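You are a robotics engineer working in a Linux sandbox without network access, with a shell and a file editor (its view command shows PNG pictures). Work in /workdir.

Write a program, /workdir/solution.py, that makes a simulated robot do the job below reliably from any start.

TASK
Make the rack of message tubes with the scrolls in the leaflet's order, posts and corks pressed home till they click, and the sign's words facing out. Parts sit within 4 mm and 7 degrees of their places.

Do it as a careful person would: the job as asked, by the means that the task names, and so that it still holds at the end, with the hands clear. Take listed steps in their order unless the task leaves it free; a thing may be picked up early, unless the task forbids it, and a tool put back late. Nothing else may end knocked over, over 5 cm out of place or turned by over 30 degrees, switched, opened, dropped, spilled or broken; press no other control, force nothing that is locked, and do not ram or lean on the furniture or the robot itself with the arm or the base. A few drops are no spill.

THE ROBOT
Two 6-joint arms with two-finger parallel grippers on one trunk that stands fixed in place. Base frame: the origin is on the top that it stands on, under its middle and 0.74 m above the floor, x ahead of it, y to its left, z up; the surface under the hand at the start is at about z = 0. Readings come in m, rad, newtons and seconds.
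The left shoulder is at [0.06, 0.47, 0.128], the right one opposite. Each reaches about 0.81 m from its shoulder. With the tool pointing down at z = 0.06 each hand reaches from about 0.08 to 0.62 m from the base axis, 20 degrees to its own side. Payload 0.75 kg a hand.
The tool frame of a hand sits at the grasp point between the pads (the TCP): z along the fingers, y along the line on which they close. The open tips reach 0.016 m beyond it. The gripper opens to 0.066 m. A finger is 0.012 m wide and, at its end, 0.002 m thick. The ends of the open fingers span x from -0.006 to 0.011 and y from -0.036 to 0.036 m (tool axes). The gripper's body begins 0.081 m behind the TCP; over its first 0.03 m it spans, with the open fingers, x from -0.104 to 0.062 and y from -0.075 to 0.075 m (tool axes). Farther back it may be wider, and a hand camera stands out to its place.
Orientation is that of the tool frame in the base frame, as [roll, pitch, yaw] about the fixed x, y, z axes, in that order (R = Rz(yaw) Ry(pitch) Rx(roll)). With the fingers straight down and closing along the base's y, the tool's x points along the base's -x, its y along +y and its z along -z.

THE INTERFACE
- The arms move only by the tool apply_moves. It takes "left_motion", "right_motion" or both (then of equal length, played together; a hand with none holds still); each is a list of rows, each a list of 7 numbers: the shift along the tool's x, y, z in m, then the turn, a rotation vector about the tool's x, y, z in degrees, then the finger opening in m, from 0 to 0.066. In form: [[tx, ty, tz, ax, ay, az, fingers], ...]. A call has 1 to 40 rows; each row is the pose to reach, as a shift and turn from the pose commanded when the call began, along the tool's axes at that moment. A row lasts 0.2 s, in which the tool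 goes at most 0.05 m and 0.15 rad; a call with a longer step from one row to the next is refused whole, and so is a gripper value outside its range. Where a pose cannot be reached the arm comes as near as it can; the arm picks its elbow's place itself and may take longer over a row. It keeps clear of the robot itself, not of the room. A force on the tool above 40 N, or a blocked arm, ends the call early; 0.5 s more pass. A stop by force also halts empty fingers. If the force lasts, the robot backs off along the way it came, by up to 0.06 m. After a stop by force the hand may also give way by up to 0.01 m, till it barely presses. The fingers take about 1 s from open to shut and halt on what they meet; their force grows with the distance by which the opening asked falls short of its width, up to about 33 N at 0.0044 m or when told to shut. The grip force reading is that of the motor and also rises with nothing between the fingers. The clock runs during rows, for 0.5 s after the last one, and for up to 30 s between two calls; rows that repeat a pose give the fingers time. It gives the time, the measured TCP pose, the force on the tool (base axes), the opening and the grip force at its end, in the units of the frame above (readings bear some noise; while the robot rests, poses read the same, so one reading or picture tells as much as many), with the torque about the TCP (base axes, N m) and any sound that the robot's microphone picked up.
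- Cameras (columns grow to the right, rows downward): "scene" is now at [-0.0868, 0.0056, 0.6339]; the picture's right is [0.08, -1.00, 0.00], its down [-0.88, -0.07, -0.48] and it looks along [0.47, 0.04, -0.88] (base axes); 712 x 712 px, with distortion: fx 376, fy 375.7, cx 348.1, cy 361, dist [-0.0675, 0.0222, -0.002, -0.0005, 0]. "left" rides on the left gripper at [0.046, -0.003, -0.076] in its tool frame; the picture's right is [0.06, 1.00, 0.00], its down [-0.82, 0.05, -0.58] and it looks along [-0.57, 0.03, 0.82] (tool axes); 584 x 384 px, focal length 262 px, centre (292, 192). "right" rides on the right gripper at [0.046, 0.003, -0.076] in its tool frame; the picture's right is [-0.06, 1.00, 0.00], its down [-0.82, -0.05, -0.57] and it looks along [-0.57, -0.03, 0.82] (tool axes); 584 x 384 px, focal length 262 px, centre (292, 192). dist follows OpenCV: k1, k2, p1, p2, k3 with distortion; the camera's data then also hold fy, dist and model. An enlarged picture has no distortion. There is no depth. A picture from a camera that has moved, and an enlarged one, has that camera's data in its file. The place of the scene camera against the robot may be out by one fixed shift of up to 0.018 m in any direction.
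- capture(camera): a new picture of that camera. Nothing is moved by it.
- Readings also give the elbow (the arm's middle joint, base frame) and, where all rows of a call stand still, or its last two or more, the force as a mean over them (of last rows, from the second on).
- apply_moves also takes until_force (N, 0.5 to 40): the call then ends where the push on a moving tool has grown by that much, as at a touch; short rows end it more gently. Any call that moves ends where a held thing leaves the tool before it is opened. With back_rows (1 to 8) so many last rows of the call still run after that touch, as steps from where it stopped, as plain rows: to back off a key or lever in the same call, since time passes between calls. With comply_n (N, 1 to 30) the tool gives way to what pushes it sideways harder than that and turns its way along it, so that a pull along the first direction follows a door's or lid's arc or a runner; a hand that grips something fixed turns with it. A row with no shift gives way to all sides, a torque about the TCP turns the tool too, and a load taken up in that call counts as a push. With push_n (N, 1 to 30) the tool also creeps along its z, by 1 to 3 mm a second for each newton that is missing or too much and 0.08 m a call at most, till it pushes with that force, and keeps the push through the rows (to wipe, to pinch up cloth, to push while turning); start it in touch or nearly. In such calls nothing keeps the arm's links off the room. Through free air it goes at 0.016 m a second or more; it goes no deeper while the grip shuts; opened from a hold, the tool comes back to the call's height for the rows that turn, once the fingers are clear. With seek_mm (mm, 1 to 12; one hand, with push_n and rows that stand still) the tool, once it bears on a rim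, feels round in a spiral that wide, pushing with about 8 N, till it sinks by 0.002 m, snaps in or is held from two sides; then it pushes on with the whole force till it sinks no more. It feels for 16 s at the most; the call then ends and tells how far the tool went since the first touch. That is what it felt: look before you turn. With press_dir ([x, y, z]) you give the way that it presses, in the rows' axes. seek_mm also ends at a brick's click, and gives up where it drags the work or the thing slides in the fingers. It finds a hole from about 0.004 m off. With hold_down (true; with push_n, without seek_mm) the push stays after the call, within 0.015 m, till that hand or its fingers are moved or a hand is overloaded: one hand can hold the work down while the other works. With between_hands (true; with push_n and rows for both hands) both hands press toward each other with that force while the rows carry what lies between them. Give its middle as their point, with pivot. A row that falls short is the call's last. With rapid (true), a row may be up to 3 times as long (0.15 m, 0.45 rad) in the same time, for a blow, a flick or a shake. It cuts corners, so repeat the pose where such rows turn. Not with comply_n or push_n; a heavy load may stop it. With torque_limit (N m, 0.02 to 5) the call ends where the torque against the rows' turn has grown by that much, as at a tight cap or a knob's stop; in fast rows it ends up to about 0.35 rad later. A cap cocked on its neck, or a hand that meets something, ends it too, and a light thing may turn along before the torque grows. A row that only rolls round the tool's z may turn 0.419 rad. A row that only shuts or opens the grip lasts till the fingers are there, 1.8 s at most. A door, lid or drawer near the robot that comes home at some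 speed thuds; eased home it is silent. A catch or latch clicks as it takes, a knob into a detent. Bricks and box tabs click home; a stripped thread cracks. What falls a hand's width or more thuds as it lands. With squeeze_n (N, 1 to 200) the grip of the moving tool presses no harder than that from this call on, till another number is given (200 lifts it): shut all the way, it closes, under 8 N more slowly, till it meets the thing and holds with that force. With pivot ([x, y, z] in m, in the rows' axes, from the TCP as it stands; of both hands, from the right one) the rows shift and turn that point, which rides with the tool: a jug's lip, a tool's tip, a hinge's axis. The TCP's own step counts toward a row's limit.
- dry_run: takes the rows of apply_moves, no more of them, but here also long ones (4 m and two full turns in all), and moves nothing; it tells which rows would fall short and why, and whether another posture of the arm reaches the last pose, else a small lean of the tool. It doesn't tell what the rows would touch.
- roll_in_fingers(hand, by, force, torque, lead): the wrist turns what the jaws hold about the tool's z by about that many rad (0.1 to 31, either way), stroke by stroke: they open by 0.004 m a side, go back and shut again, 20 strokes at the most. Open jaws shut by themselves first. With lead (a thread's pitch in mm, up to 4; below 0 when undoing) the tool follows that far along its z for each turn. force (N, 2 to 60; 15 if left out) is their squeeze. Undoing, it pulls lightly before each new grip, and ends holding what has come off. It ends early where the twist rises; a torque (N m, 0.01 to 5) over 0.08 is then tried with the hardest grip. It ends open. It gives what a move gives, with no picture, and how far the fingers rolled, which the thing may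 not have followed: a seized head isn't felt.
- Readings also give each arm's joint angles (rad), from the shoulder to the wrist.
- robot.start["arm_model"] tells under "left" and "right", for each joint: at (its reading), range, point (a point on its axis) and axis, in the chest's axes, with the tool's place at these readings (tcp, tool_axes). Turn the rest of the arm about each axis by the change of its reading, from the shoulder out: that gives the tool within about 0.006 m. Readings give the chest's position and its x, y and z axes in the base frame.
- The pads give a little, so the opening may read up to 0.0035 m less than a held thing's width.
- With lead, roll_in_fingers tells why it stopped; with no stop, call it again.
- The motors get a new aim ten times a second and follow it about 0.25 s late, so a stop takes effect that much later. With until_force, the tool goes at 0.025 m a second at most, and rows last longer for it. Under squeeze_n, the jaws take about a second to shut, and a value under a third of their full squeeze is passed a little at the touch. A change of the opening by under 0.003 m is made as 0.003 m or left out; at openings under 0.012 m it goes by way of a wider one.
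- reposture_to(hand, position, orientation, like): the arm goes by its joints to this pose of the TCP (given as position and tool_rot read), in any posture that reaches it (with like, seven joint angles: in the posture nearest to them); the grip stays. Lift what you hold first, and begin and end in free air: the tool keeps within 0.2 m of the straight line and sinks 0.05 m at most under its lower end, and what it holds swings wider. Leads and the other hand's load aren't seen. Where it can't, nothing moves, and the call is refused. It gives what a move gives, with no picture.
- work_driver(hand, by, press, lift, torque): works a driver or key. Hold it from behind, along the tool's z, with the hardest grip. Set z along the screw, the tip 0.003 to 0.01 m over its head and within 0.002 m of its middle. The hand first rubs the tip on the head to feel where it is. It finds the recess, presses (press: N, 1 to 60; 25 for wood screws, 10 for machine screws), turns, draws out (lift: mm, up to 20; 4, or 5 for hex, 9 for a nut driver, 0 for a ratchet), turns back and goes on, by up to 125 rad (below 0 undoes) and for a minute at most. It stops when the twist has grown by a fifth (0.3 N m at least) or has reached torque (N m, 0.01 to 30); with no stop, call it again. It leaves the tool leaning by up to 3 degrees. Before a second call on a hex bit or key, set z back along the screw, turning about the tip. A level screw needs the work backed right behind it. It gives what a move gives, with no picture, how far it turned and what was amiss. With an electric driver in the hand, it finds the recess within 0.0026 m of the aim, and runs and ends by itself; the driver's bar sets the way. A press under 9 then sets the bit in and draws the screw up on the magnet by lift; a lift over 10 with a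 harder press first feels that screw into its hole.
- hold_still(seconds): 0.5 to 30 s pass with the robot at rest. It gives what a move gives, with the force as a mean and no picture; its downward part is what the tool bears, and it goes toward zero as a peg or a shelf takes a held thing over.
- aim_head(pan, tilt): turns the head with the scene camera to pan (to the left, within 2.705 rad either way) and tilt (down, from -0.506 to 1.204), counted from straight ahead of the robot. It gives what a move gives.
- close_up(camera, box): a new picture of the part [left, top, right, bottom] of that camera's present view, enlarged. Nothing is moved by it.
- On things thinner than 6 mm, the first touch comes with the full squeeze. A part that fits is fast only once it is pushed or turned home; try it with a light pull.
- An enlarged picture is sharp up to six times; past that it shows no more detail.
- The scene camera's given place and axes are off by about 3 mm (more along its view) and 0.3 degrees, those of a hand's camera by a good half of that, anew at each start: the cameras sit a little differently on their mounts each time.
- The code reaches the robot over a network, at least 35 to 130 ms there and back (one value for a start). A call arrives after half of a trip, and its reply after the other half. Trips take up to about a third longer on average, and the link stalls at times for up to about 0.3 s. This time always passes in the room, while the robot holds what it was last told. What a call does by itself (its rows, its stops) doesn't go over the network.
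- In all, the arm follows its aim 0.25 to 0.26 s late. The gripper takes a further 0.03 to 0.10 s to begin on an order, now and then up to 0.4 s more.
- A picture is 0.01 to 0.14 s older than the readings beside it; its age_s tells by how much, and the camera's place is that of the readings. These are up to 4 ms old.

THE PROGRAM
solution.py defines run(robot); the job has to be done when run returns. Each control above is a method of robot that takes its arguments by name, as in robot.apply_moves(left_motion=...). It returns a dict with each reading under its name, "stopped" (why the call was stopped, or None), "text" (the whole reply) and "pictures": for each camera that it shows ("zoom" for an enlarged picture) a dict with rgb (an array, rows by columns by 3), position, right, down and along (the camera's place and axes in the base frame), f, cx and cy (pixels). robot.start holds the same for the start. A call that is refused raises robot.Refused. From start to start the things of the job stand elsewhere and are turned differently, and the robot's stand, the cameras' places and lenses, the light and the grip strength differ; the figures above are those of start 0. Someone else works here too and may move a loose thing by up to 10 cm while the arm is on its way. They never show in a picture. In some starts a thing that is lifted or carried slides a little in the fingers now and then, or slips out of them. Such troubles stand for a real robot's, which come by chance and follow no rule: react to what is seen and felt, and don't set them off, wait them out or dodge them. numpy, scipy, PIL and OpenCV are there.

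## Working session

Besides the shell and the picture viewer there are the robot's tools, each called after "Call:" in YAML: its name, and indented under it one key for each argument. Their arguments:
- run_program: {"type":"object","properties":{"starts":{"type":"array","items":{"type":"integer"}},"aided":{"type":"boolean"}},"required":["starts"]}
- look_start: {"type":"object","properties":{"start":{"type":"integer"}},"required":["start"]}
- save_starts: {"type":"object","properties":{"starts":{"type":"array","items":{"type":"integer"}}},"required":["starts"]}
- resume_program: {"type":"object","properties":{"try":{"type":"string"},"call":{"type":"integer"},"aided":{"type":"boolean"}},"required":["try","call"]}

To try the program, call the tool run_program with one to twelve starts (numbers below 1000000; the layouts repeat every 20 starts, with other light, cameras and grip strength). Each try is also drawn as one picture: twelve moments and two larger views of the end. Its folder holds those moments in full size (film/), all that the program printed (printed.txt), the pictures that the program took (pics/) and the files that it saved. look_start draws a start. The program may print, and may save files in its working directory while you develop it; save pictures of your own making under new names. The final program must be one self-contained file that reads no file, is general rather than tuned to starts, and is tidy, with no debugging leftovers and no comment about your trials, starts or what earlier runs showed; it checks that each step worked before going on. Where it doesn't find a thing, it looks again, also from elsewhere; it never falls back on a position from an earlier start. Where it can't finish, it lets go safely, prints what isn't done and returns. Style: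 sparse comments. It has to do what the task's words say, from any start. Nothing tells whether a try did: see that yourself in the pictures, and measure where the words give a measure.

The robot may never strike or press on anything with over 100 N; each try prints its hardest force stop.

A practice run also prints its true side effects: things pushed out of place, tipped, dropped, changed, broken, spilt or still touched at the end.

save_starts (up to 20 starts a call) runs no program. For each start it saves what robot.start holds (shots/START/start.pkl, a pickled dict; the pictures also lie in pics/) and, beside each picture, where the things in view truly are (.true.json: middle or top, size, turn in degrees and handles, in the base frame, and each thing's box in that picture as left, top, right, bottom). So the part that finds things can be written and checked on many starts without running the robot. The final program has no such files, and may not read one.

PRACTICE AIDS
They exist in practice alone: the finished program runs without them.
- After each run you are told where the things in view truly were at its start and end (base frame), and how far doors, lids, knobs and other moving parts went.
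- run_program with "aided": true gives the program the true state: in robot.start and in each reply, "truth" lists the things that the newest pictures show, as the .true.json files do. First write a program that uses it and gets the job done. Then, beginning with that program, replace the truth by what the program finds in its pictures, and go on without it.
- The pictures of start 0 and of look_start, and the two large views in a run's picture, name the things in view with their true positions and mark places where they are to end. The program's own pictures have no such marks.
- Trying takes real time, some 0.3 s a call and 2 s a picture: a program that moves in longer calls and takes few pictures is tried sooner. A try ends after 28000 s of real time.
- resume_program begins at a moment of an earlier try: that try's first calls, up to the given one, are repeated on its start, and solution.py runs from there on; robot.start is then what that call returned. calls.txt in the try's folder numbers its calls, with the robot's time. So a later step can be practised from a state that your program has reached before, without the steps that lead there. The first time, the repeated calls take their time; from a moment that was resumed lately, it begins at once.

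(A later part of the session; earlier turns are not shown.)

View /workdir/v/a.png

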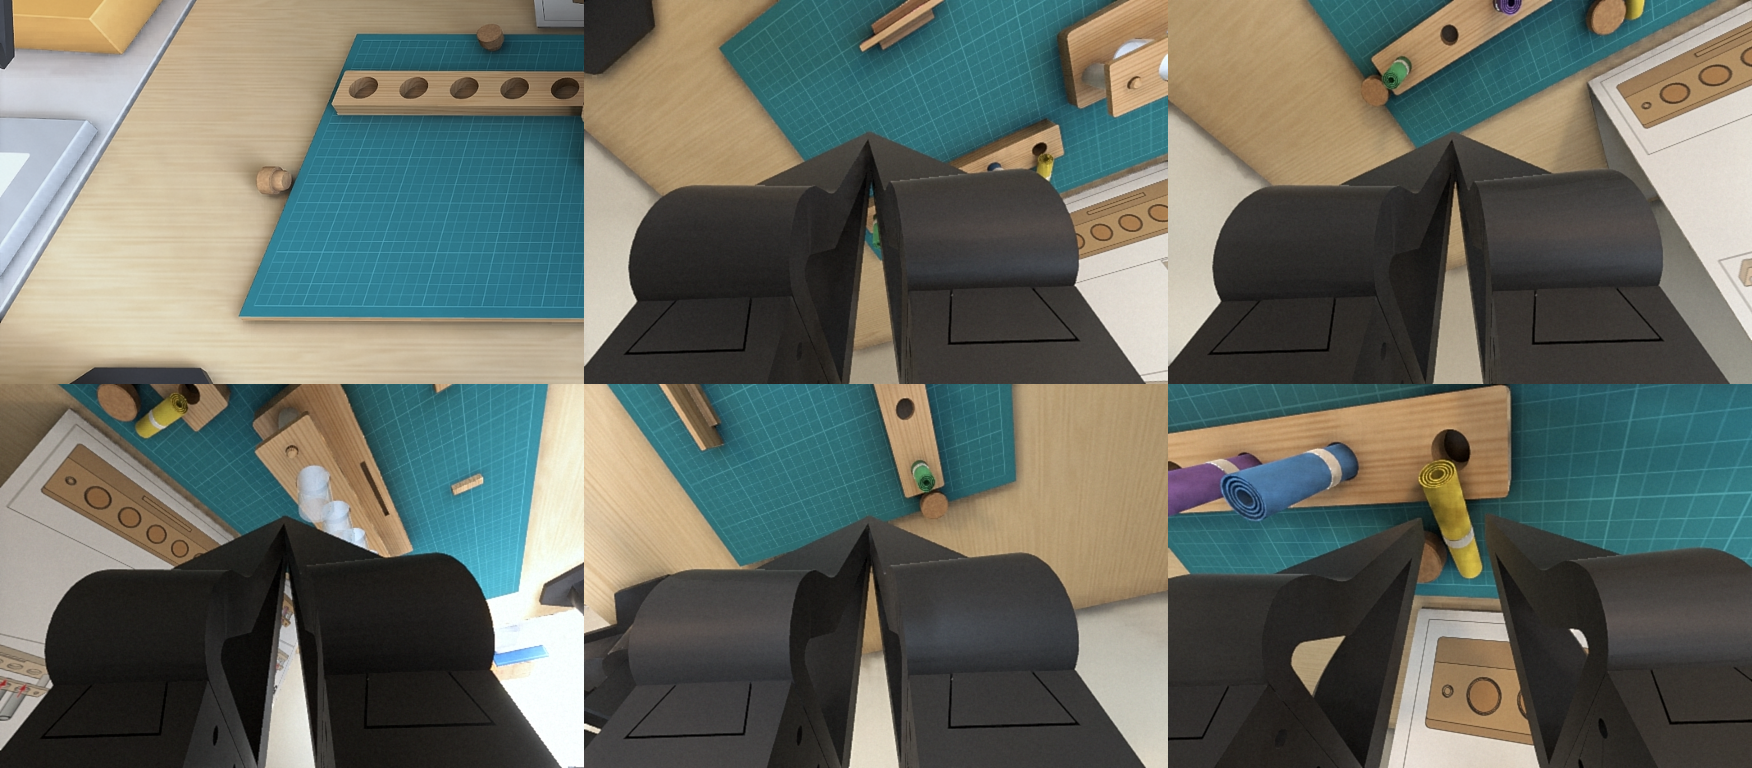

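```bash
cd /workdir; cat src/f_plan.py src/h_hands.py
```

```text
# ---------------------------------------------------------------- planning

# The height on a thing that is gripped, and the tool's z at which that point lies.
GRIP_POINT = {'post': (0.029, 0.008), 'tube': (0.074, 0.007), 'cork': (0.0165, 0.0125), 'scroll': (0.059, 0.009),
              'plate': (0.003, 0.0125), 'sign': (0.026, 0.013)}
# The height that is gripped where the fingers come from the thing's foot.
FOOT_GRIP = {'post': 0.020, 'tube': 0.011, 'cork': 0.012, 'scroll': 0.020}
# The tool's z at which the axis lies where the fingers come from the side.
SIDE_GRIP = {'post': 0.0118, 'tube': 0.008, 'cork': 0.012, 'scroll': 0.0127}
OPENING = {'post': 0.028, 'tube': 0.035, 'cork': 0.035, 'scroll': 0.024, 'plate': 0.056, 'sign': 0.0125}
PAD_X = 0.003
PITCHES = DEG * np.array([-180, -150, -135, -120, -90, -55, -45, -35, -25, -12,
                          0, 12, 22, 32, 42, 52, 60, 90, 120, 135, 150])
# A lying part may be gripped askew where room is short; the closing fingers turn it straight.
SKEWS = DEG * np.array([0, -12, 12, -23, 23, -34, 34])
TRANSFER_COST = 2.5
# With the elbow straighter than this, the joints' friction reads as a force that may stop the arm.
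STRETCHED = 0.8
# By how much the middle of a route may go up, and in toward the shoulder.
DETOURS = ((0, 0), (0.02, 0), (0.04, 0.03), (0.06, 0.07), (0.08, 0.12), (0.10, 0.2), (0.02, -0.04), (0.05, -0.08))


def holds_for(kind):
    """Poses of a thing in the tool frame; at pitch 0 the fingers point at its top."""
    height, depth = GRIP_POINT[kind]
    if kind in ROUND:
        grips = [(FOOT_GRIP[kind] if abs(p) > 2 else height, SIDE_GRIP[kind] if abs(p) > 0.5 else depth,
                  turn(1, np.pi + p)) for p in PITCHES]
    else:
        grips = [(height, depth, turn(1, np.pi + p) @ turn(2, s * np.pi / 2)) for p in PITCHES[7:14] for s in (1, -1)]
    return np.array([frame([PAD_X, 0, z], R) @ frame([0, 0, -h]) for h, z, R in grips])


def pokes_for(kind):
    """Poses of a thing in the tool frame that have the lowest corner of the shut fingers on its top."""
    turns = holds_for(kind)[:, :3, :3]
    turns = turns[turns[:, 2, 2] < -0.8]
    tips = lattice([PAD_X], [0], [FINGER_TIP]) - np.outer(np.sign(turns[:, 0, 2].round(3)), [0.005, 0, 0])
    return frame(tips, turns) @ frame([0, 0, -SOLIDS[kind][-1][2]])


def spins(kind, pose):
    """The poses that look the same as this one."""
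    if kind not in ROUND:
        return pose @ frame(R=turn(2, np.array([0, np.pi] if kind == 'plate' else [0])))
    if abs(pose[2, 2]) > 0.9:
        return pose @ frame(R=turn(2, np.arange(36) * 10 * DEG))
    level = unit(np.cross(UP, pose[:3, 2]))
    flat = frame(pose[:3, 3], np.c_[np.cross(level, pose[:3, 2]), level, pose[:3, 2]])
    return flat @ frame(R=turn(2, np.add.outer([0, 180], [0, -12, 12, -25, 25]).ravel() * DEG))


def end_on(holds):
    """The cost of holds in which the hand's camera looks along the thing, and so can't tell where its foot is."""
    return 4 * np.exp(-(norm(np.cross(holds[:, :3, 2], [-0.48, 0, 0.88]), axis=1) / 0.3) ** 2)


class Space:
    """What the grippers must keep off, the tool poses that have failed, and the height that clears the parts."""

    def __init__(self, things, fixed, mishaps):
        self.mishaps = mishaps
        self.footprints = fixed + [row for t in things for row in t.footprints()]
        self.clear = 0.022 + max([0.06] + [row[-1] for t in things if t.kind != 'leaflet' for row in t.footprints()])

    def hover(self, tools, low=1.0):
        """Raises the tool poses till the fingers and the lowest point of their load clear the parts."""
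        return lifted(tools, np.maximum(self.clear - np.minimum(low, tools[..., 2, 3] - 0.018), 0.02))

    def rate(self, arms, thing, pose, holds, care=1.0):
        """For each arm and hold, the cost of coming straight down to the thing at that pose, and the best tool pose."""
        tools, skews = spins(thing.kind, pose) @ inv(holds)[:, None], 0
        if thing.kind in ROUND and thing.lying and pose is thing.seat:
            skews, pads = np.repeat(SKEWS, tools.shape[1]), frame([PAD_X, 0, SIDE_GRIP[thing.kind]])
            tools = np.tile(tools @ pads, (len(SKEWS), 1, 1))
            tools = frame(tools[..., :3, 3], turn(2, skews) @ tools[..., :3, :3]) @ inv(pads)
        hovers = self.hover(tools, lowest(thing, pose))
        cost = []
        for arm in arms:
            q, above = arm.joints_for(tools), arm.joints_for(hovers)
            ok = arm.reaches(q) & arm.reaches(above) & (abs(q - above).max(-1) < 1.2) & (tools[..., 2, 2] < -0.45)
            strain = 0.6 * q[..., 3] ** 2 + 0.04 * q[..., 5] ** 2 + np.exp((STRETCHED - above[..., 2]) / 0.1)
            turning = 0.04 * ((tools - arm.pose)[..., :3, :3] ** 2).sum((-1, -2))
            cost.append(np.where(ok, strain + turning + 2 * care * (1 + tools[..., 2, 2]), np.inf))
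        cost = np.array(cost) + 40 * abs(skews)
        for mishap in self.mishaps:
            cost += 2 * np.exp(-(((tools - mishap) * [2.5, 2.5, 4, 18]) ** 2).sum((-1, -2)))
        ok = np.isfinite(cost).any(0)
        if ok.any():
            points, margin = gripper_points(OPENING[thing.kind])
            P = carry(tools[ok], points)
            room = (distances(self.footprints, P) - margin).min(1)
            ground = (distances([(0, 0, 0, *MAT_HALF, 0, MAT_TOP), (0, 0, 0, 9, 9, 0, 0)], P) - margin).min(1)
            cost[:, ok] += np.exp(np.minimum([1.2 - room / 0.003 + 2 * (room < 0.001), -ground / 0.001], 9)).sum(0)
            cost[:, ok] += np.where((room > -0.002) & (ground > -0.0015), 0, np.inf)
        return cost.min(-1), tools[np.arange(len(holds)), cost.argmin(-1)]

    def spots(self, count):
        """Free places well apart, in the scene camera's sight."""
        xy = lattice(np.arange(-0.22, 0.03, 0.01), np.arange(-0.37, 0.375, 0.01))
        low, high = (distances(self.footprints, np.c_[xy, np.full(len(xy), z)]) for z in (0.0, 0.05))
        worth = np.minimum(low, 0.05) + np.minimum(high, 0.06) - 0.03 * abs(xy[:, 1]) - 0.02 * (floor_at(xy) == 0)
        free = (low > 0.024) & (abs((abs(xy) - MAT_HALF).max(1)) > 0.028)
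        found = []
        while free.any() and len(found) < count:
            i = np.argmax(np.where(free, worth, -1))
            found.append((np.r_[xy[i], floor_at(xy[i])], min(low[i], abs((abs(xy[i]) - MAT_HALF).max()))))
            free &= norm(xy - xy[i], axis=1) > 0.075
        return found

    def resting_poses(self, thing, upright):
        """Poses in which the thing may be put down for a while: on its foot, or else in the other ways."""
        spots = self.spots(12)
        if upright:
            return [frame(p) for p, _ in spots] if thing.kind != 'scroll' else []
        roomy = [p for p, room in spots if room > thing.length / 2 + 0.012][:4]
        lying = [frame(p + thing.radius * UP, turn(2, a * DEG) @ turn(1, np.pi / 2)) @ frame([0, 0, -thing.length / 2])
                 for p in roomy for a in range(0, 360, 60)]
        if thing.kind == 'cork':
            return [frame(p + thing.length * UP, turn(0, np.pi)) for p in roomy] + lying
        return lying

    def route(self, arm, goal):
        """Joint vias from the arm's aim to the goal that keep the gripper and its load off the things."""
        points, margin = gripper_points(max(arm.opening, 0.03))
        if arm.held:
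            load = carry(arm.held.seat, arm.held.corners())
            points, margin = np.vstack([points, load]), np.r_[margin, np.zeros(len(load))]
        best = None
        for up, inward in DETOURS:
            between = np.linspace(arm.aim, goal, 5)[1:-1]
            T = arm.tool(between)
            vias = arm.joints_for(frame(up * UP + inward * unit((arm.shoulder - T[:, :3, 3]) * [1, 1, 0])) @ T)
            vias = list(vias[arm.reaches(vias) & (abs(vias - between).max(1) < 1.2) & (up > 0)])
            legs = zip([arm.aim] + vias, vias + [goal])
            path = np.vstack([np.linspace(a, b, 36 // (len(vias) + 1), endpoint=False) for a, b in legs])[2:-1]
            drooping = np.array([q - lead(q, ways) for q, ways in zip(path, np.sign(np.gradient(path, axis=0)))])
            room = (distances(self.footprints, carry(arm.tool(drooping), points)) - margin).min()
            room -= 0.01 * (~arm.unhindered(path)).sum()
            if best is None or room > best[0] + 0.002:
                best = room, vias + [goal]
            if room > 0.012:
                break
        return best[1]


def plan(site, things, goal, care=1.0, regrip=False):
    """The first move on the cheapest way of one of the things to the goal, or without one onto its foot at a free spot.

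    Gives the cost, the thing, the arm, the hold and the pose to take it to.
    """
    first, arms = things[0], site.arms
    holds = holds_for(first.kind)
    # On its stand, the plate leaves room for a deeper grip.
    if first.kind == 'plate' and lowest(first) > MAT_TOP + 0.006:
        holds = lifted(holds, -0.0035)
    if first.bearer in arms:
        holds = np.vstack([holds, first.seat[None]])
        picks = np.full((1, len(arms), len(holds)), np.inf)
        picks[0, arms.index(first.bearer), -1] = 0
    else:
        picks = np.array([site.space(t).rate(arms, t, t.pose, holds)[0] for t in things])
    space = site.space(*things[:len(things) == 1])
    later = site.space(first.bearer in arms and first, ahead=True)
    ends = [goal] if goal is not None else later.resting_poses(first, True)
    poses, costs = [], []
    for stage in range(3 if first.kind in ROUND and np.isfinite(picks).any() else 1):
        more = ends if stage == 0 else later.resting_poses(first, stage == 1)
        poses += more
        costs += [space.rate(arms, first, pose, holds, care if stage == 0 else 1.0)[0] for pose in more]
        table = np.array(costs).reshape(-1, len(arms), len(holds))
        if goal is not None and first.kind in ROUND:
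            table[0] += end_on(holds)
            table[0, :, -1] += 20 * regrip
        to_go = np.where(np.arange(len(poses)) < len(ends), 0, np.inf)
        for _ in range(4):
            onward = table + to_go[:, None, None]
            via = TRANSFER_COST + (table + onward.min(0, initial=np.inf)).min((1, 2))
            to_go = np.minimum(to_go, via)
        total = picks + onward.min(0, initial=np.inf)
        if total.min() < picks.min() + (stage + 1) * (TRANSFER_COST + 1.5 * stage):
            break
    if not np.isfinite(total).any():
        return np.inf, None, None, None, None
    t, a, h = np.unravel_index(total.argmin(), total.shape)
    return total.min(), things[t], arms[a], holds[h], poses[onward[:, a, h].argmin()]


# ---------------------------------------------------------------- handling

SQUEEZE = {'post': 200, 'tube': 22, 'cork': 200, 'scroll': 10, 'plate': 200, 'sign': 200}


def rise(site, arm):
    """Lifts the hand straight up till it clears the parts."""
    hover = site.space(arm.held).hover(arm.pose, lowest(arm.held) if arm.held else 1.0)
    steps = lifted(arm.pose, np.linspace(0.01, hover[2, 3] - arm.pose[2, 3], 12))
    within = arm.joints_for(steps)[:, 2] > 0.4
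    arm.line(steps[max(within.sum() - 1, 0)])


def come_over(site, arm, tool):
    low = lowest(arm.held, tool @ arm.held.seat) if arm.held else 1.0
    joints = arm.joints_for(site.space(arm.held).hover(tool, low))
    site.travel(arm, joints + lead(joints, -0.5 * SHOULDER))


def tool_for(site, arm, thing, pose, hold, care=1.0):
    cost, tools = site.space(thing).rate([arm], thing, pose, hold[None], care)
    if not np.isfinite(cost).all():
        raise NoRoom('no room for the %s hand with the %s' % (arm.side, thing.kind))
    return tools[0, 0]


def alike(kind, pose, near):
    """Of the poses that look like this one, the one turned most like the near one."""
    R = near[:3, :3].T @ pose[:3, :3]
    spin = np.arctan2(R[0, 1] - R[1, 0], R[0, 0] + R[1, 1])
    return pose @ frame(R=turn(2, spin if kind in ROUND else np.pi * round(spin / np.pi)))


def see_hold(site, arm, *also):
    """Measures how the thing sits in the fingers, as it may have slid; gives the views."""
    thing = arm.held
    views = site.watch(thing, *also)
    open_views = [views[0].unmasked()] + views[1:]
    pads = arm.pose @ frame([PAD_X, 0, GRIP_POINT[thing.kind][1]])
    best = refit(thing, open_views, [], prior_about(thing, pads, [0.001, 0.0015, 0.001], [0.01, 0.015, 0.01]), 0.004)
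    firm = pose = thing.pose

    def slide(fitting):
        prior = prior_about(thing, pads, [0.005, 0.001, 0.005], [0.015, 0.15, 0.015])
        return fitting(thing, open_views, [], prior, 0.012)

    for pitch in (0, -0.4, 0.4, -0.8, 0.8):
        thing.pose = pads @ frame(R=turn(1, pitch)) @ inv(pads) @ firm
        slid = slide(refit)
        if slid > best + (0.15 if pitch else 0.06):
            best, pose = slid, thing.pose
        if best > enough(thing, 0.5):
            break
    thing.pose = pose
    # A tube's ends look alike to the hand's camera.
    telling = thing.kind != 'tube' or views[-1].sees(carry(pose, thing.corners())).mean() > 0.25
    if thing.kind in UNLIKE_ENDS and telling and slide(refit_ends) and thing.pose[:3, 2] @ pose[:3, 2] < 0:
        raise NoRoom('the %s is held the wrong way round' % thing.kind)
    thing.pose = pose
    return views


def see_thing(site, arm, thing):
    """A close look at a thing that is to be gripped; it may turn out to rest in another way."""
    views = site.watch(thing) if thing.kind in ROUND and not thing.bearer else [arm.look(site.things)]
    if thing.bearer:
        prior = prior_about(thing, thing.pose, [0.002, 0.002, 0.001], [0.06, 0.06, 0.01])
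        borne_out = refit(thing, views, site.things, prior, 0.007)
    else:
        borne_out = refit_ends(thing, views[:1], site.things, rest_prior(thing), 0.007)
    if len(views) > 1 and borne_out < enough(thing, 0.6):
        others = [t for t in site.things + site.stands if t is not thing]
        for rival in find(views, thing.kind, 1, thing.middle[:2] + [[-0.025], [0.025]], others, thing.hue):
            if rival.edge > max(enough(thing, 0.5), support(thing, views, others) + 0.08):
                thing.pose, borne_out = rival.pose, rival.edge
    if borne_out < enough(thing, 0.5 if thing.doubtful else 0.4):
        if thing.bearer is not site.base:
            site.forget(thing)
        raise Setback('the %s is not where it was' % thing.kind)
    thing.doubtful = False


def pick(site, arm, thing, hold):
    """Takes hold of the thing, unless a close look calls for another plan."""
    about = np.array([PAD_X, 0, GRIP_POINT[thing.kind][1]])
    tool = tool_for(site, arm, thing, thing.pose, hold)
    top, expected = carry(thing.pose, thing.corners())[:, 2].max(), thing.pose
    arm.opening = OPENING[thing.kind]
    come_over(site, arm, tool)
    arm.line(lifted(tool, top + 0.035 - tool[2, 3]))
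    if thing.bearer is not site.base:
        see_thing(site, arm, thing)
    if expected[:3, 2] @ thing.pose[:3, 2] < 0.9 or norm(expected[:3, 3] - thing.at()) > 0.015:
        raise NoRoom('the %s lies otherwise than it seemed' % thing.kind)
    tool = tool_for(site, arm, thing, thing.pose, hold)
    ends = carry(inv(thing.pose) @ tool @ hold, np.outer([0, thing.length], UP))
    swing = thing.pose[:3, :2] @ max(ends[:, :2], key=norm)
    arm.opening += 0.02 * norm(swing) / thing.length
    arm.line(lifted(tool, top + 0.024 - tool[2, 3]))
    arm.line(lifted(tool, 0.002), 0.008)
    if arm.sink(tool, about, 8.0) > 0.003:
        raise Setback('the fingers met something above the %s' % thing.kind)
    arm.grip(0, squeeze_n=SQUEEZE[thing.kind])
    if not -0.0045 < arm.width - 2 * thing.radius < 0.002:
        raise Setback('the fingers missed the %s' % thing.kind)
    arm.held = thing
    thing.rest_on(arm, tool @ hold)
    up_to_pads = frame(UP * carry(inv(hold), about[None])[0])
    grip = thing.seat @ up_to_pads
    pitch = Rotation.from_matrix(grip[:3, :3] @ hold[:3, :3].T).as_rotvec()[1]
    thing.seat = frame(grip[:3, 3] * [1, 0, 1], turn(1, pitch) @ hold[:3, :3]) @ inv(up_to_pads)
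    # Gripped askew, the part's far end may have swung under something.
    if norm(swing) > 0.005:
        arm.line(frame(0.003 * UP - swing) @ arm.pose)


def bring(site, arm, pose, gap, care=1.0, also=()):
    """Carries the held thing to the gap above the pose, anew if it has turned in the fingers; gives two views of it."""
    thing = arm.held
    for _ in range(3):
        tool, axis = tool_for(site, arm, thing, pose, thing.seat, care), thing.seat[:3, 2]
        if norm(arm.error(tool, thing.seat[:3, 3]) * [1, 1, 0, 0.05, 0.05, 0.05]) > 0.012:
            if lowest(thing) < site.space(thing).clear - 0.01:
                rise(site, arm)
            come_over(site, arm, tool)
        elif lowest(thing) < lowest(thing, pose) + gap - 0.008:
            arm.line(lifted(arm.pose, lowest(thing, pose) + gap - lowest(thing)))
        arm.line(lifted(tool, gap))
        views = see_hold(site, arm, *also)
        if thing.seat[:3, 2] @ axis > 0.98:
            return views
    raise Setback('the %s keeps turning in the fingers' % thing.kind)


def holding(arm, pose):
    """The tool pose, near the present one, that has the held thing at the pose."""
    return alike(arm.held.kind, pose, arm.held.pose) @ inv(arm.held.seat)


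def let_go(site, arm, bearer, pose):
    thing, arm.held = arm.held, None
    thing.rest_on(bearer, pose)
    arm.relax()
    arm.grip(OPENING[thing.kind])
    rise(site, arm)


def put_down(site, arm, pose):
    thing = arm.held
    bring(site, arm, pose, 0.022)
    tool, about = holding(arm, pose), thing.seat[:3, 3]
    arm.line(lifted(tool, 0.003), 0.008)
    arm.sink(lifted(tool, -0.004), about, 2.0)
    let_go(site, arm, None, frame([*(thing.at()[:2] - pose[:2, 3]), 0]) @ pose)


def move(site, things, goal, care=1.0, regrip=False):
    """Gets one of the things into a hand that can take it to the goal, putting it down on the way where needed.

    With no goal it is stood at a free spot. Gives the hand, or None where there is no way.
    """
    for _ in range(8):
        _, thing, arm, hold, pose = plan(site, things, goal, care, regrip and things[0].bearer in site.arms)
        if thing is None:
            return None
        try:
            if not arm.held:
                pick(site, arm, thing, hold)
                rise(site, arm)
            things, regrip = [thing], False
            if pose is not goal:
                put_down(site, arm, pose)
            if pose is goal or goal is None and thing.standing:
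                return arm
        except NoRoom:
            rise(site, arm)
    return None


def fetch(site, kind, hue, goal, care):
    """Gets such a part into a hand, after taking away its neighbours if they hem it in."""
    for _ in range(4):
        in_the_way = [t for t in site.loose(kind, hue) if norm(t.middle[:2] - goal[:2, 3]) < 0.025]
        things = [arm.held for arm in site.arms if arm.held] or in_the_way or site.loose(kind, hue)
        if not things:
            raise Setback('no %s is to be seen' % kind)
        arm = things[0].kind == kind and move(site, things, goal, care, site.attempt > 1)
        if arm:
            return arm
        busy = [arm for arm in site.arms if arm.held]
        if busy:
            set_aside(site, busy[0])
        elif not things[0].bearer:
            if kind == 'scroll':
                things[0].pose = things[0].pose @ FLIPS[kind]
            near = [t for t in site.things if t.kind in ROUND and not t.bearer and t is not things[0]]
            near = sorted((norm(t.middle - things[0].middle), i, t) for i, t in enumerate(near))
            any(move(site, [t], None) for distance, _, t in near if distance < 0.1)
    raise Setback("the %s can't be gripped as it is needed" % kind)


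def put_back(site, arm):
    if not move(site, [arm.held], None):
        set_aside(site, arm)


def set_aside(site, arm):
    """Puts what the hand holds on a free spot, turned as it is."""
    thing = arm.held
    for spot, _ in site.space(thing).spots(12):
        try:
            return put_down(site, arm, frame(spot - [*thing.middle[:2], lowest(thing)]) @ thing.pose)
        except NoRoom:
            continue
    raise Setback('there is no place to put the %s down' % thing.kind)
```

```bash
cd /workdir; cat src/i_job.py
```

```text
# ---------------------------------------------------------------- the steps

SCROLL_DEPTH, SIGN_HALF, SIGN_LEAN, SIGN_SKEW = 0.042, SOLIDS['sign'][0][0][1], 9 * DEG, 5 * DEG
SIGN_SHOWS = SOLIDS['sign'][0][2] - SLOT_DEPTH + 0.0005
# How much it matters that the hand is upright.
CARE = {'post': 5, 'plate': 3, 'tube': 2, 'scroll': 1, 'cork': 5, 'sign': 3}
# A part that is off by more than this is gripped anew.
AMISS = {'post': 0.007, 'plate': 0.004, 'tube': 0.004, 'scroll': 0.004, 'cork': 0.007, 'sign': 0.003}


def leaning(pose, angle, height=0.0):
    """The pose tipped toward the robot, about its point at that height."""
    return pose @ frame(UP * height, turn(1, -angle)) @ frame(-UP * height)


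def cornered(place, side, depth=0.0, slide=0.004, skew=SIGN_SKEW):
    """The leaning sign, skewed so that its corner on one side is at that depth, and that far from the slot's end."""
    corner = frame([0, side * SIGN_HALF, 0])
    skewed = frame([0, -side * slide, 0], turn(0, -side * skew))
    return leaning(lifted(place, SLOT_DEPTH - depth), SIGN_LEAN) @ corner @ skewed @ inv(corner)


def approach(site, kind, y):
    """The last pose in which such a part is held."""
    if kind == 'scroll':
        return lifted(site.place('tube', y), 0.085 - SCROLL_DEPTH)
    if kind == 'sign':
        return cornered(site.place('sign'), -1)
    return site.place(kind, y)


def see_rack(site, views):
    base = site.base
    base.pose = levelled(base.pose, MAT_TOP)
    if (refit(base, views, site.things, weights([0.003, 0.003, 0.0004], [0.002, 0.002, 0.015]), 0.005) < 0.45
            and refit(base, views, site.things, weights([0.01, 0.01, 0.0004], [0.002, 0.002, 0.06]), 0.016) < 0.37):
        raise Setback('the base is not where it was')


def see_tube(site, views, y):
    """The pose of the mouth of the tube in that pocket; tubes lean a little."""
    tube = site.mounted('tube', y)
    tube.pose = site.place('tube', y)
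    pivot = tube.pose @ frame([0, 0, 0.027])
    refit(tube, views, site.things, prior_about(tube, pivot, [0.0008, 0.0008, 0.0006], [0.025, 0.025, 0.01]), 0.004)
    return tube.pose @ frame([0, 0, tube.length])


def offer(site, arm, pose, gap):
    """Holds the part over its place, and measures both it and the rack."""
    views = bring(site, arm, pose, gap, CARE[arm.held.kind], [site.base])
    see_rack(site, views)
    return views


def spiral(spread, looks, pecks):
    """For each look, the shifts at which to feel for an opening."""
    k = np.arange(looks * pecks)
    return (spread * np.sqrt(k) * [np.cos(2.4 * k), np.sin(2.4 * k)]).T.reshape(looks, pecks, 2)


def enter(arm, mouth, depth, shifts, run_up=True):
    """Pecks about the pose at which the held thing meets its opening, till it goes in by that depth."""
    foot = arm.held.seat
    mouth = alike(arm.held.kind, mouth, arm.held.pose)
    bias = np.zeros(6)
    # Pecks that stop short of the opening show where the joints come to rest.
    for gain in (0.7, 0.4) if run_up else ():
        arm.peck(lifted(nudged(mouth, -bias), 0.004) @ inv(foot), run_up)
        bias += gain * offset(arm.held.pose, mouth) * [1, 1, 0, 0, 0, 1]
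    for shift in np.pad(shifts, ((0, 0), (0, 4))):
        arm.peck(lifted(nudged(mouth, shift - bias), -0.003) @ inv(foot), run_up)
        short = arm.sink(lifted(mouth, -depth) @ inv(foot), foot[:3, 3], 3.0)
        if short < 0.0015:
            return True
        if short > depth + 0.005:
            break
        bias += 0.25 * (offset(arm.held.pose, mouth) - shift) * [1, 1, 0, 0, 0, 1]
    return False


def press(arm, about, track, forces, floor=0.0):
    """Pushes down ever harder, till the part clicks or the point that pushes has slipped under the floor."""
    for force in forces:
        if arm.robot.clicked or (arm.pose @ np.r_[about, 1])[2] < floor:
            break
        try:
            arm.bear(force, about, track)
        except Setback:
            if arm.lost:
                raise


def tamp(site, thing, y):
    """Presses on the part's top with shut fingers."""
    pokes = pokes_for(thing.kind)
    cost, tools = site.space(thing).rate(site.arms, thing, thing.pose, pokes, 8)
    if not np.isfinite(cost).any():
        raise Setback('no room to press the %s' % thing.kind)
    a, h = np.unravel_index(cost.argmin(), cost.shape)
    arm, tool, tip = site.arms[a], tools[a, h], carry(pokes[h], thing.length * UP[None])[0]
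    arm.opening = OPENING[thing.kind]
    come_over(site, arm, tool)
    arm.line(lifted(tool, 0.02))
    before = thing.at(z=thing.length)
    see_thing(site, arm, thing)
    tool = frame(thing.at(z=thing.length) - before) @ tool
    arm.grip(0.001)
    arm.peck(lifted(tool, 0.001))
    arm.sink(lifted(tool, -0.010), tip, 2.0)
    if abs(arm.error(tool, tip)[2]) < 0.008:
        press(arm, tip, arm.pose, (8, 13, 16, 19, 22, 26), site.place(thing.kind, y)[2, 3] + thing.length - 0.005)
    arm.relax()
    rise(site, arm)
    arm.grip(OPENING[thing.kind])


def snap_in(site, arm, mouth, shifts, forces):
    """Sets a post or cork on its opening and presses on it; false where it didn't find the opening."""
    site.robot.heard = ''
    try:
        if enter(arm, mouth, 0.006, shifts):
            foot, entered = arm.held.seat[:3, 3], arm.pose
            press(arm, foot, holding(arm, mouth), forces)
            # The wrist yields sideways under the push; left so, it would drag the base along.
            arm.line(lifted(entered, -arm.error(entered, foot)[2]))
        elif not site.robot.clicked:
            return False
    except Setback:
        if not site.robot.clicked:
            raise
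    let_go(site, arm, site.base, mouth @ frame([0, 0, -0.007]))
    return True


def mount_post(site, arm, y):
    for shifts in spiral(0.0004, 7, 2):
        offer(site, arm, site.place('post', y), 0.028)
        if snap_in(site, arm, lifted(site.place('post', y), 0.010), shifts, (4, 9, 14, 17)):
            return
    raise Setback("the post didn't go over its stud")


def mount_plate(site, arm, y):
    for shifts in spiral(0.0003, 5, 5):
        offer(site, arm, site.place('plate'), 0.022)
        if enter(arm, lifted(site.place('plate'), 0.010), 0.009, shifts):
            return let_go(site, arm, site.base, site.place('plate'))
    raise Setback("the plate didn't go over the pins")


def mount_tube(site, arm, y):
    through = SEAT_HEIGHT['plate'] + 0.006 - TUBE_SEAT
    for shifts in spiral(0.0005, 5, 2):
        offer(site, arm, site.place('tube', y), through + 0.016)
        if enter(arm, lifted(site.place('tube', y), through), 0.006, shifts):
            arm.line(holding(arm, lifted(site.place('tube', y), POCKET_DEPTH + 0.008)), 0.008)
            return seat_tube(site, arm, y)
    raise Setback("the tube didn't go through the plate")


def seat_tube(site, arm, y):
    """Finds the pocket for a tube that is through the plate. It is not drawn back, as it might take the plate along."""
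    for shifts in spiral(0.0008, 4, 2):
        if enter(arm, lifted(site.place('tube', y), POCKET_DEPTH), POCKET_DEPTH - 0.001, shifts, run_up=False):
            break
        arm.relax()
        see_rack(site, see_hold(site, arm, site.base))
    arm.sink(lifted(arm.pose, -0.006), np.zeros(3), 2.0)
    let_go(site, arm, site.base, site.place('tube', y))


def mount_scroll(site, arm, y):
    for shifts in spiral(0.0007, 5, 2):
        mouth = see_tube(site, offer(site, arm, approach(site, 'scroll', y), SCROLL_DEPTH + 0.025), y)
        if enter(arm, mouth, 0.006, shifts):
            deep = holding(arm, mouth @ frame([0, 0, -SCROLL_DEPTH]))
            arm.line(deep, 0.008)
            if abs(arm.error(deep, np.zeros(3))[2]) < 0.006:
                return let_go(site, arm, site.base, site.place('scroll', y))
    raise Setback("the scroll didn't go into its tube")


def mount_cork(site, arm, y):
    for shifts in spiral(0.0004, 5, 3):
        mouth = see_tube(site, offer(site, arm, site.place('cork', y), 0.035), y)
        if (inv(arm.held.seat) @ [PAD_X, 0, FINGER_TIP, 1])[2] < 0.0065:
            put_back(site, arm)
            raise Setback('the cork sat so deep in the fingers that they would have met the tube')
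        if snap_in(site, arm, mouth, shifts, (4, 7)):
            return
    raise Setback("the cork didn't go into its tube")


def mount_sign(site, arm, y):
    """The hand fits beside the plate only if it leans, so the sign goes in aslant, and by one corner first."""
    sign = arm.held

    def cost(side):
        pose = cornered(site.place('sign'), side)
        return site.space(sign).rate([arm], sign, pose, sign.seat[None], CARE['sign'])[0].item()

    # A miss turns the sign in the fingers, so each peck needs a new look.
    for shifts in spiral(0.0003, 12, 1):
        offer(site, arm, cornered(site.place('sign'), min(-1, 1, key=cost)), 0.018)
        side = min(-1, 1, key=cost)
        if enter(arm, cornered(site.place('sign'), side), SLOT_DEPTH, shifts) and seat_sign(site, arm, side):
            return
    raise Setback("the sign didn't go into its slot")


def sign_faces(view, pose):
    """How high the sign's coloured face shows near each of its ends."""
    points = carry(pose, lattice([-0.0025], [-0.036, 0.036], np.arange(-0.01, 0.045, 0.0005)))
    return view.sample(likeness(view, 'sign'), view.project(points)).reshape(2, -1).sum(1) * 0.0005


def draw_back(site, arm):
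    """Draws the rack by its sign to where the base lay before the work nudged it; false if the sign isn't down."""
    sign, goal = arm.held, arm.pose
    for round_ in range(8):
        views = site.watch(site.base)
        see_rack(site, views)
        proud = max(0, sign_faces(views[-1].unmasked(), sign.pose).max() - SIGN_SHOWS)
        way = offset(site.home, site.base.pose) * [1, 1, 0, 0, 0, 0.5]
        if proud > 0.002:
            if arm.sink(lifted(arm.pose, -proud), sign.seat[:3, 3], 4.0) > 0.002:
                break
        elif round_ < 5 and 0.0009 < norm(way * [1, 1, 0, 0, 0, 0.2]) < 0.015:
            goal = lifted(nudged(goal, way), arm.pose[2, 3] - goal[2, 3] - proud)
            arm.line(lifted(goal, -0.0015))
        else:
            return True
    return False


def seat_sign(site, arm, side):
    """Slides the corner up to the slot's end and pushes down, which turns the sign level in an eased grip."""
    sign, place = arm.held, site.place('sign')
    place = place @ frame([(inv(place) @ sign.pose)[0, 3] - (inv(place) @ cornered(place, side, 0, 0))[0, 3], 0, 0])
    slide = 0.001
    for _ in range(4):
        arm.line(holding(arm, cornered(place, side, 0.0045, slide)), 0.002)
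        gap = side * (inv(place) @ (cornered(place, side, 0.0045, 0) - sign.pose))[1, 3]
        if gap < 0.0002:
            break
        slide -= gap + 0.0003
    arm.grip(0, squeeze_n=10)
    level = cornered(place, side, SLOT_DEPTH + SIGN_HALF * SIGN_SKEW + 0.0005, 0)
    short = arm.sink(holding(arm, level), sign.seat[:3, 3], 8.0)
    arm.grip(0, squeeze_n=SQUEEZE['sign'])
    arm.relax()
    seated = arm.pose
    if short > 0.0021 or not draw_back(site, arm):
        return False
    place = levelled(arm.pose @ inv(seated), 0) @ place
    arm.grip(OPENING['sign'])
    slack = arm.opening / 2 - sign.radius
    arm.line(holding(arm, leaning(place @ frame([slack - 0.0005, 0, 0.0025]), 22 * DEG, 0.023)), 0.002)
    arm.line(arm.pose @ frame([0, 0, -0.02]), 0.005)
    let_go(site, arm, site.base, site.place('sign'))
    return True


MOUNT = {'post': mount_post, 'plate': mount_plate, 'tube': mount_tube, 'scroll': mount_scroll, 'cork': mount_cork,
         'sign': mount_sign}
RESEAT = {'tube': seat_tube, 'sign': mount_sign}


def inspect(site, part, y):
    """Whether the part is to be seen at its place, and by how much it stands proud or askew there."""
    views = site.watch(part, site.base)
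    see_rack(site, views)
    part.pose = place = site.place(part.kind, y)
    if part.kind == 'sign':
        face = sign_faces(views[-1], place)
        part.pose = leaning(place @ frame([0.002, 0, min(np.ptp(face), SLOT_DEPTH) / 2]), SIGN_LEAN)
        return face.min() > 0.012, max(2 * np.ptp(face), *abs(face - SIGN_SHOWS - 0.0005))
    play = 0.003 if part.kind == 'scroll' else 0.001
    prior = prior_about(part, place, [play, play, 0.005], [0.05, 0.05, 0.01])
    there = refit(part, views, site.things, prior, 0.008) > enough(part, 0.44)
    if part.kind == 'cork' and views[-1].sees(part.at(z=part.length)):
        cap = carry(place, lattice(*[[-0.005, 0, 0.005]] * 2, [part.length + 0.002]))
        there = views[-1].sample(likeness(views[-1], 'wood'), views[-1].project(cap)).mean() > 0.25
    return there, part.at()[2] - place[2, 3]


def install(site, kind, y, hue=None):
    """Mounts a part, and works on it till it is seen to be seated or heard to click."""
    for round_ in range(4):
        if not site.mounted(kind, y):
            MOUNT[kind](site, fetch(site, kind, hue, approach(site, kind, y), CARE[kind]), y)
        part, snaps = site.mounted(kind, y), kind in ('post', 'cork')
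        if snaps and site.robot.clicked:
            break
        there, proud = inspect(site, part, y)
        if not there or proud > AMISS[kind]:
            withdraw(site)
            there, proud = inspect(site, part, y)
        if not there:
            site.forget(part)
            raise Setback('the %s has left its place' % kind)
        if proud > AMISS[kind]:
            part.rest_on(site.base if kind == 'sign' else None, part.pose)
            _, found, arm, hold, _ = plan(site, [part], approach(site, kind, y))
            if found and kind in RESEAT:
                pick(site, arm, part, hold)
                RESEAT[kind](site, arm, y)
        elif not snaps:
            break
        elif round_ < 3:
            tamp(site, part, y)
        elif abs(proud) < 0.0015:
            print('no click was heard, but the %s looks seated' % kind)
            break
    else:
        raise Setback("the %s isn't seated" % kind)
    part.pose = site.place(kind, y)
    if kind in ('post', 'plate'):
        site.base.riders.append(part)


def clear_behind(site):
    """Brings forward the parts that the finished rack would put out of reach."""
    if site.attempt > 3:
        return
    for arm in site.arms:
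        if arm.held:
            put_back(site, arm)
    for thing in site.loose('tube') + site.loose('cork'):
        others = site.loose('tube') + site.loose('cork')
        if site.space(*others, ahead=True).rate(site.arms, thing, thing.pose, holds_for(thing.kind))[0].min() > 3:
            move(site, [thing], None)


def withdraw(site):
    """Takes the hands out of the work, with what they still hold."""
    for arm in site.arms:
        if not arm.parked:
            arm.relax(6)
            if arm.lost:
                site.forget(arm.held)
                arm.held = None
            if not arm.held and arm.opening < arm.width:
                arm.grip(min(WIDE_OPEN, arm.width + 0.008))
            rise(site, arm)
            site.park(arm)
            arm.reset()


def persist(site, action, *arguments):
    """Tries the action till it works, looking at everything anew after each setback."""
    site.mishaps = []
    for site.attempt in range(6):
        try:
            if site.attempt:
                withdraw(site)
                site.survey()
            return action(site, *arguments)
        except SETBACKS as why:
            print('setback:', why)
            site.mishaps += [arm.pose for arm in site.arms if not arm.parked]
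    raise Trouble('too many setbacks')


def steps(site):
    yield Site.survey,
    yield from ((install, 'post', y) for y in STUDS)
    yield clear_behind,
    yield install, 'plate', 0.0
    yield from ((install, 'tube', y) for y in POCKETS[::-1])
    yield from ((install, 'scroll', y, hue) for y, hue in zip(POCKETS, site.hues))
    yield from ((install, 'cork', y) for y in POCKETS)
    yield install, 'sign', 0.0


def retire(site):
    """Leaves the hands empty and clear of the work."""
    for _ in range(3):
        try:
            withdraw(site)
            for arm in site.arms:
                if arm.held:
                    set_aside(site, arm)
                    site.park(arm)
            return
        except SETBACKS as why:
            print('setback:', why)


def run(robot):
    site, to_mount = Site(robot), dict(PARTS)
    try:
        site.orient()
        for action, *arguments in steps(site):
            persist(site, action, *arguments)
            if action is install:
                to_mount[arguments[0]] -= 1
    except (Trouble, *SETBACKS) as why:
        left = ', '.join('%d x %s' % (n, kind) for kind, n in to_mount.items() if n)
        print('not done: %s; still to mount: %s' % (why, left))
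    retire(site)
```

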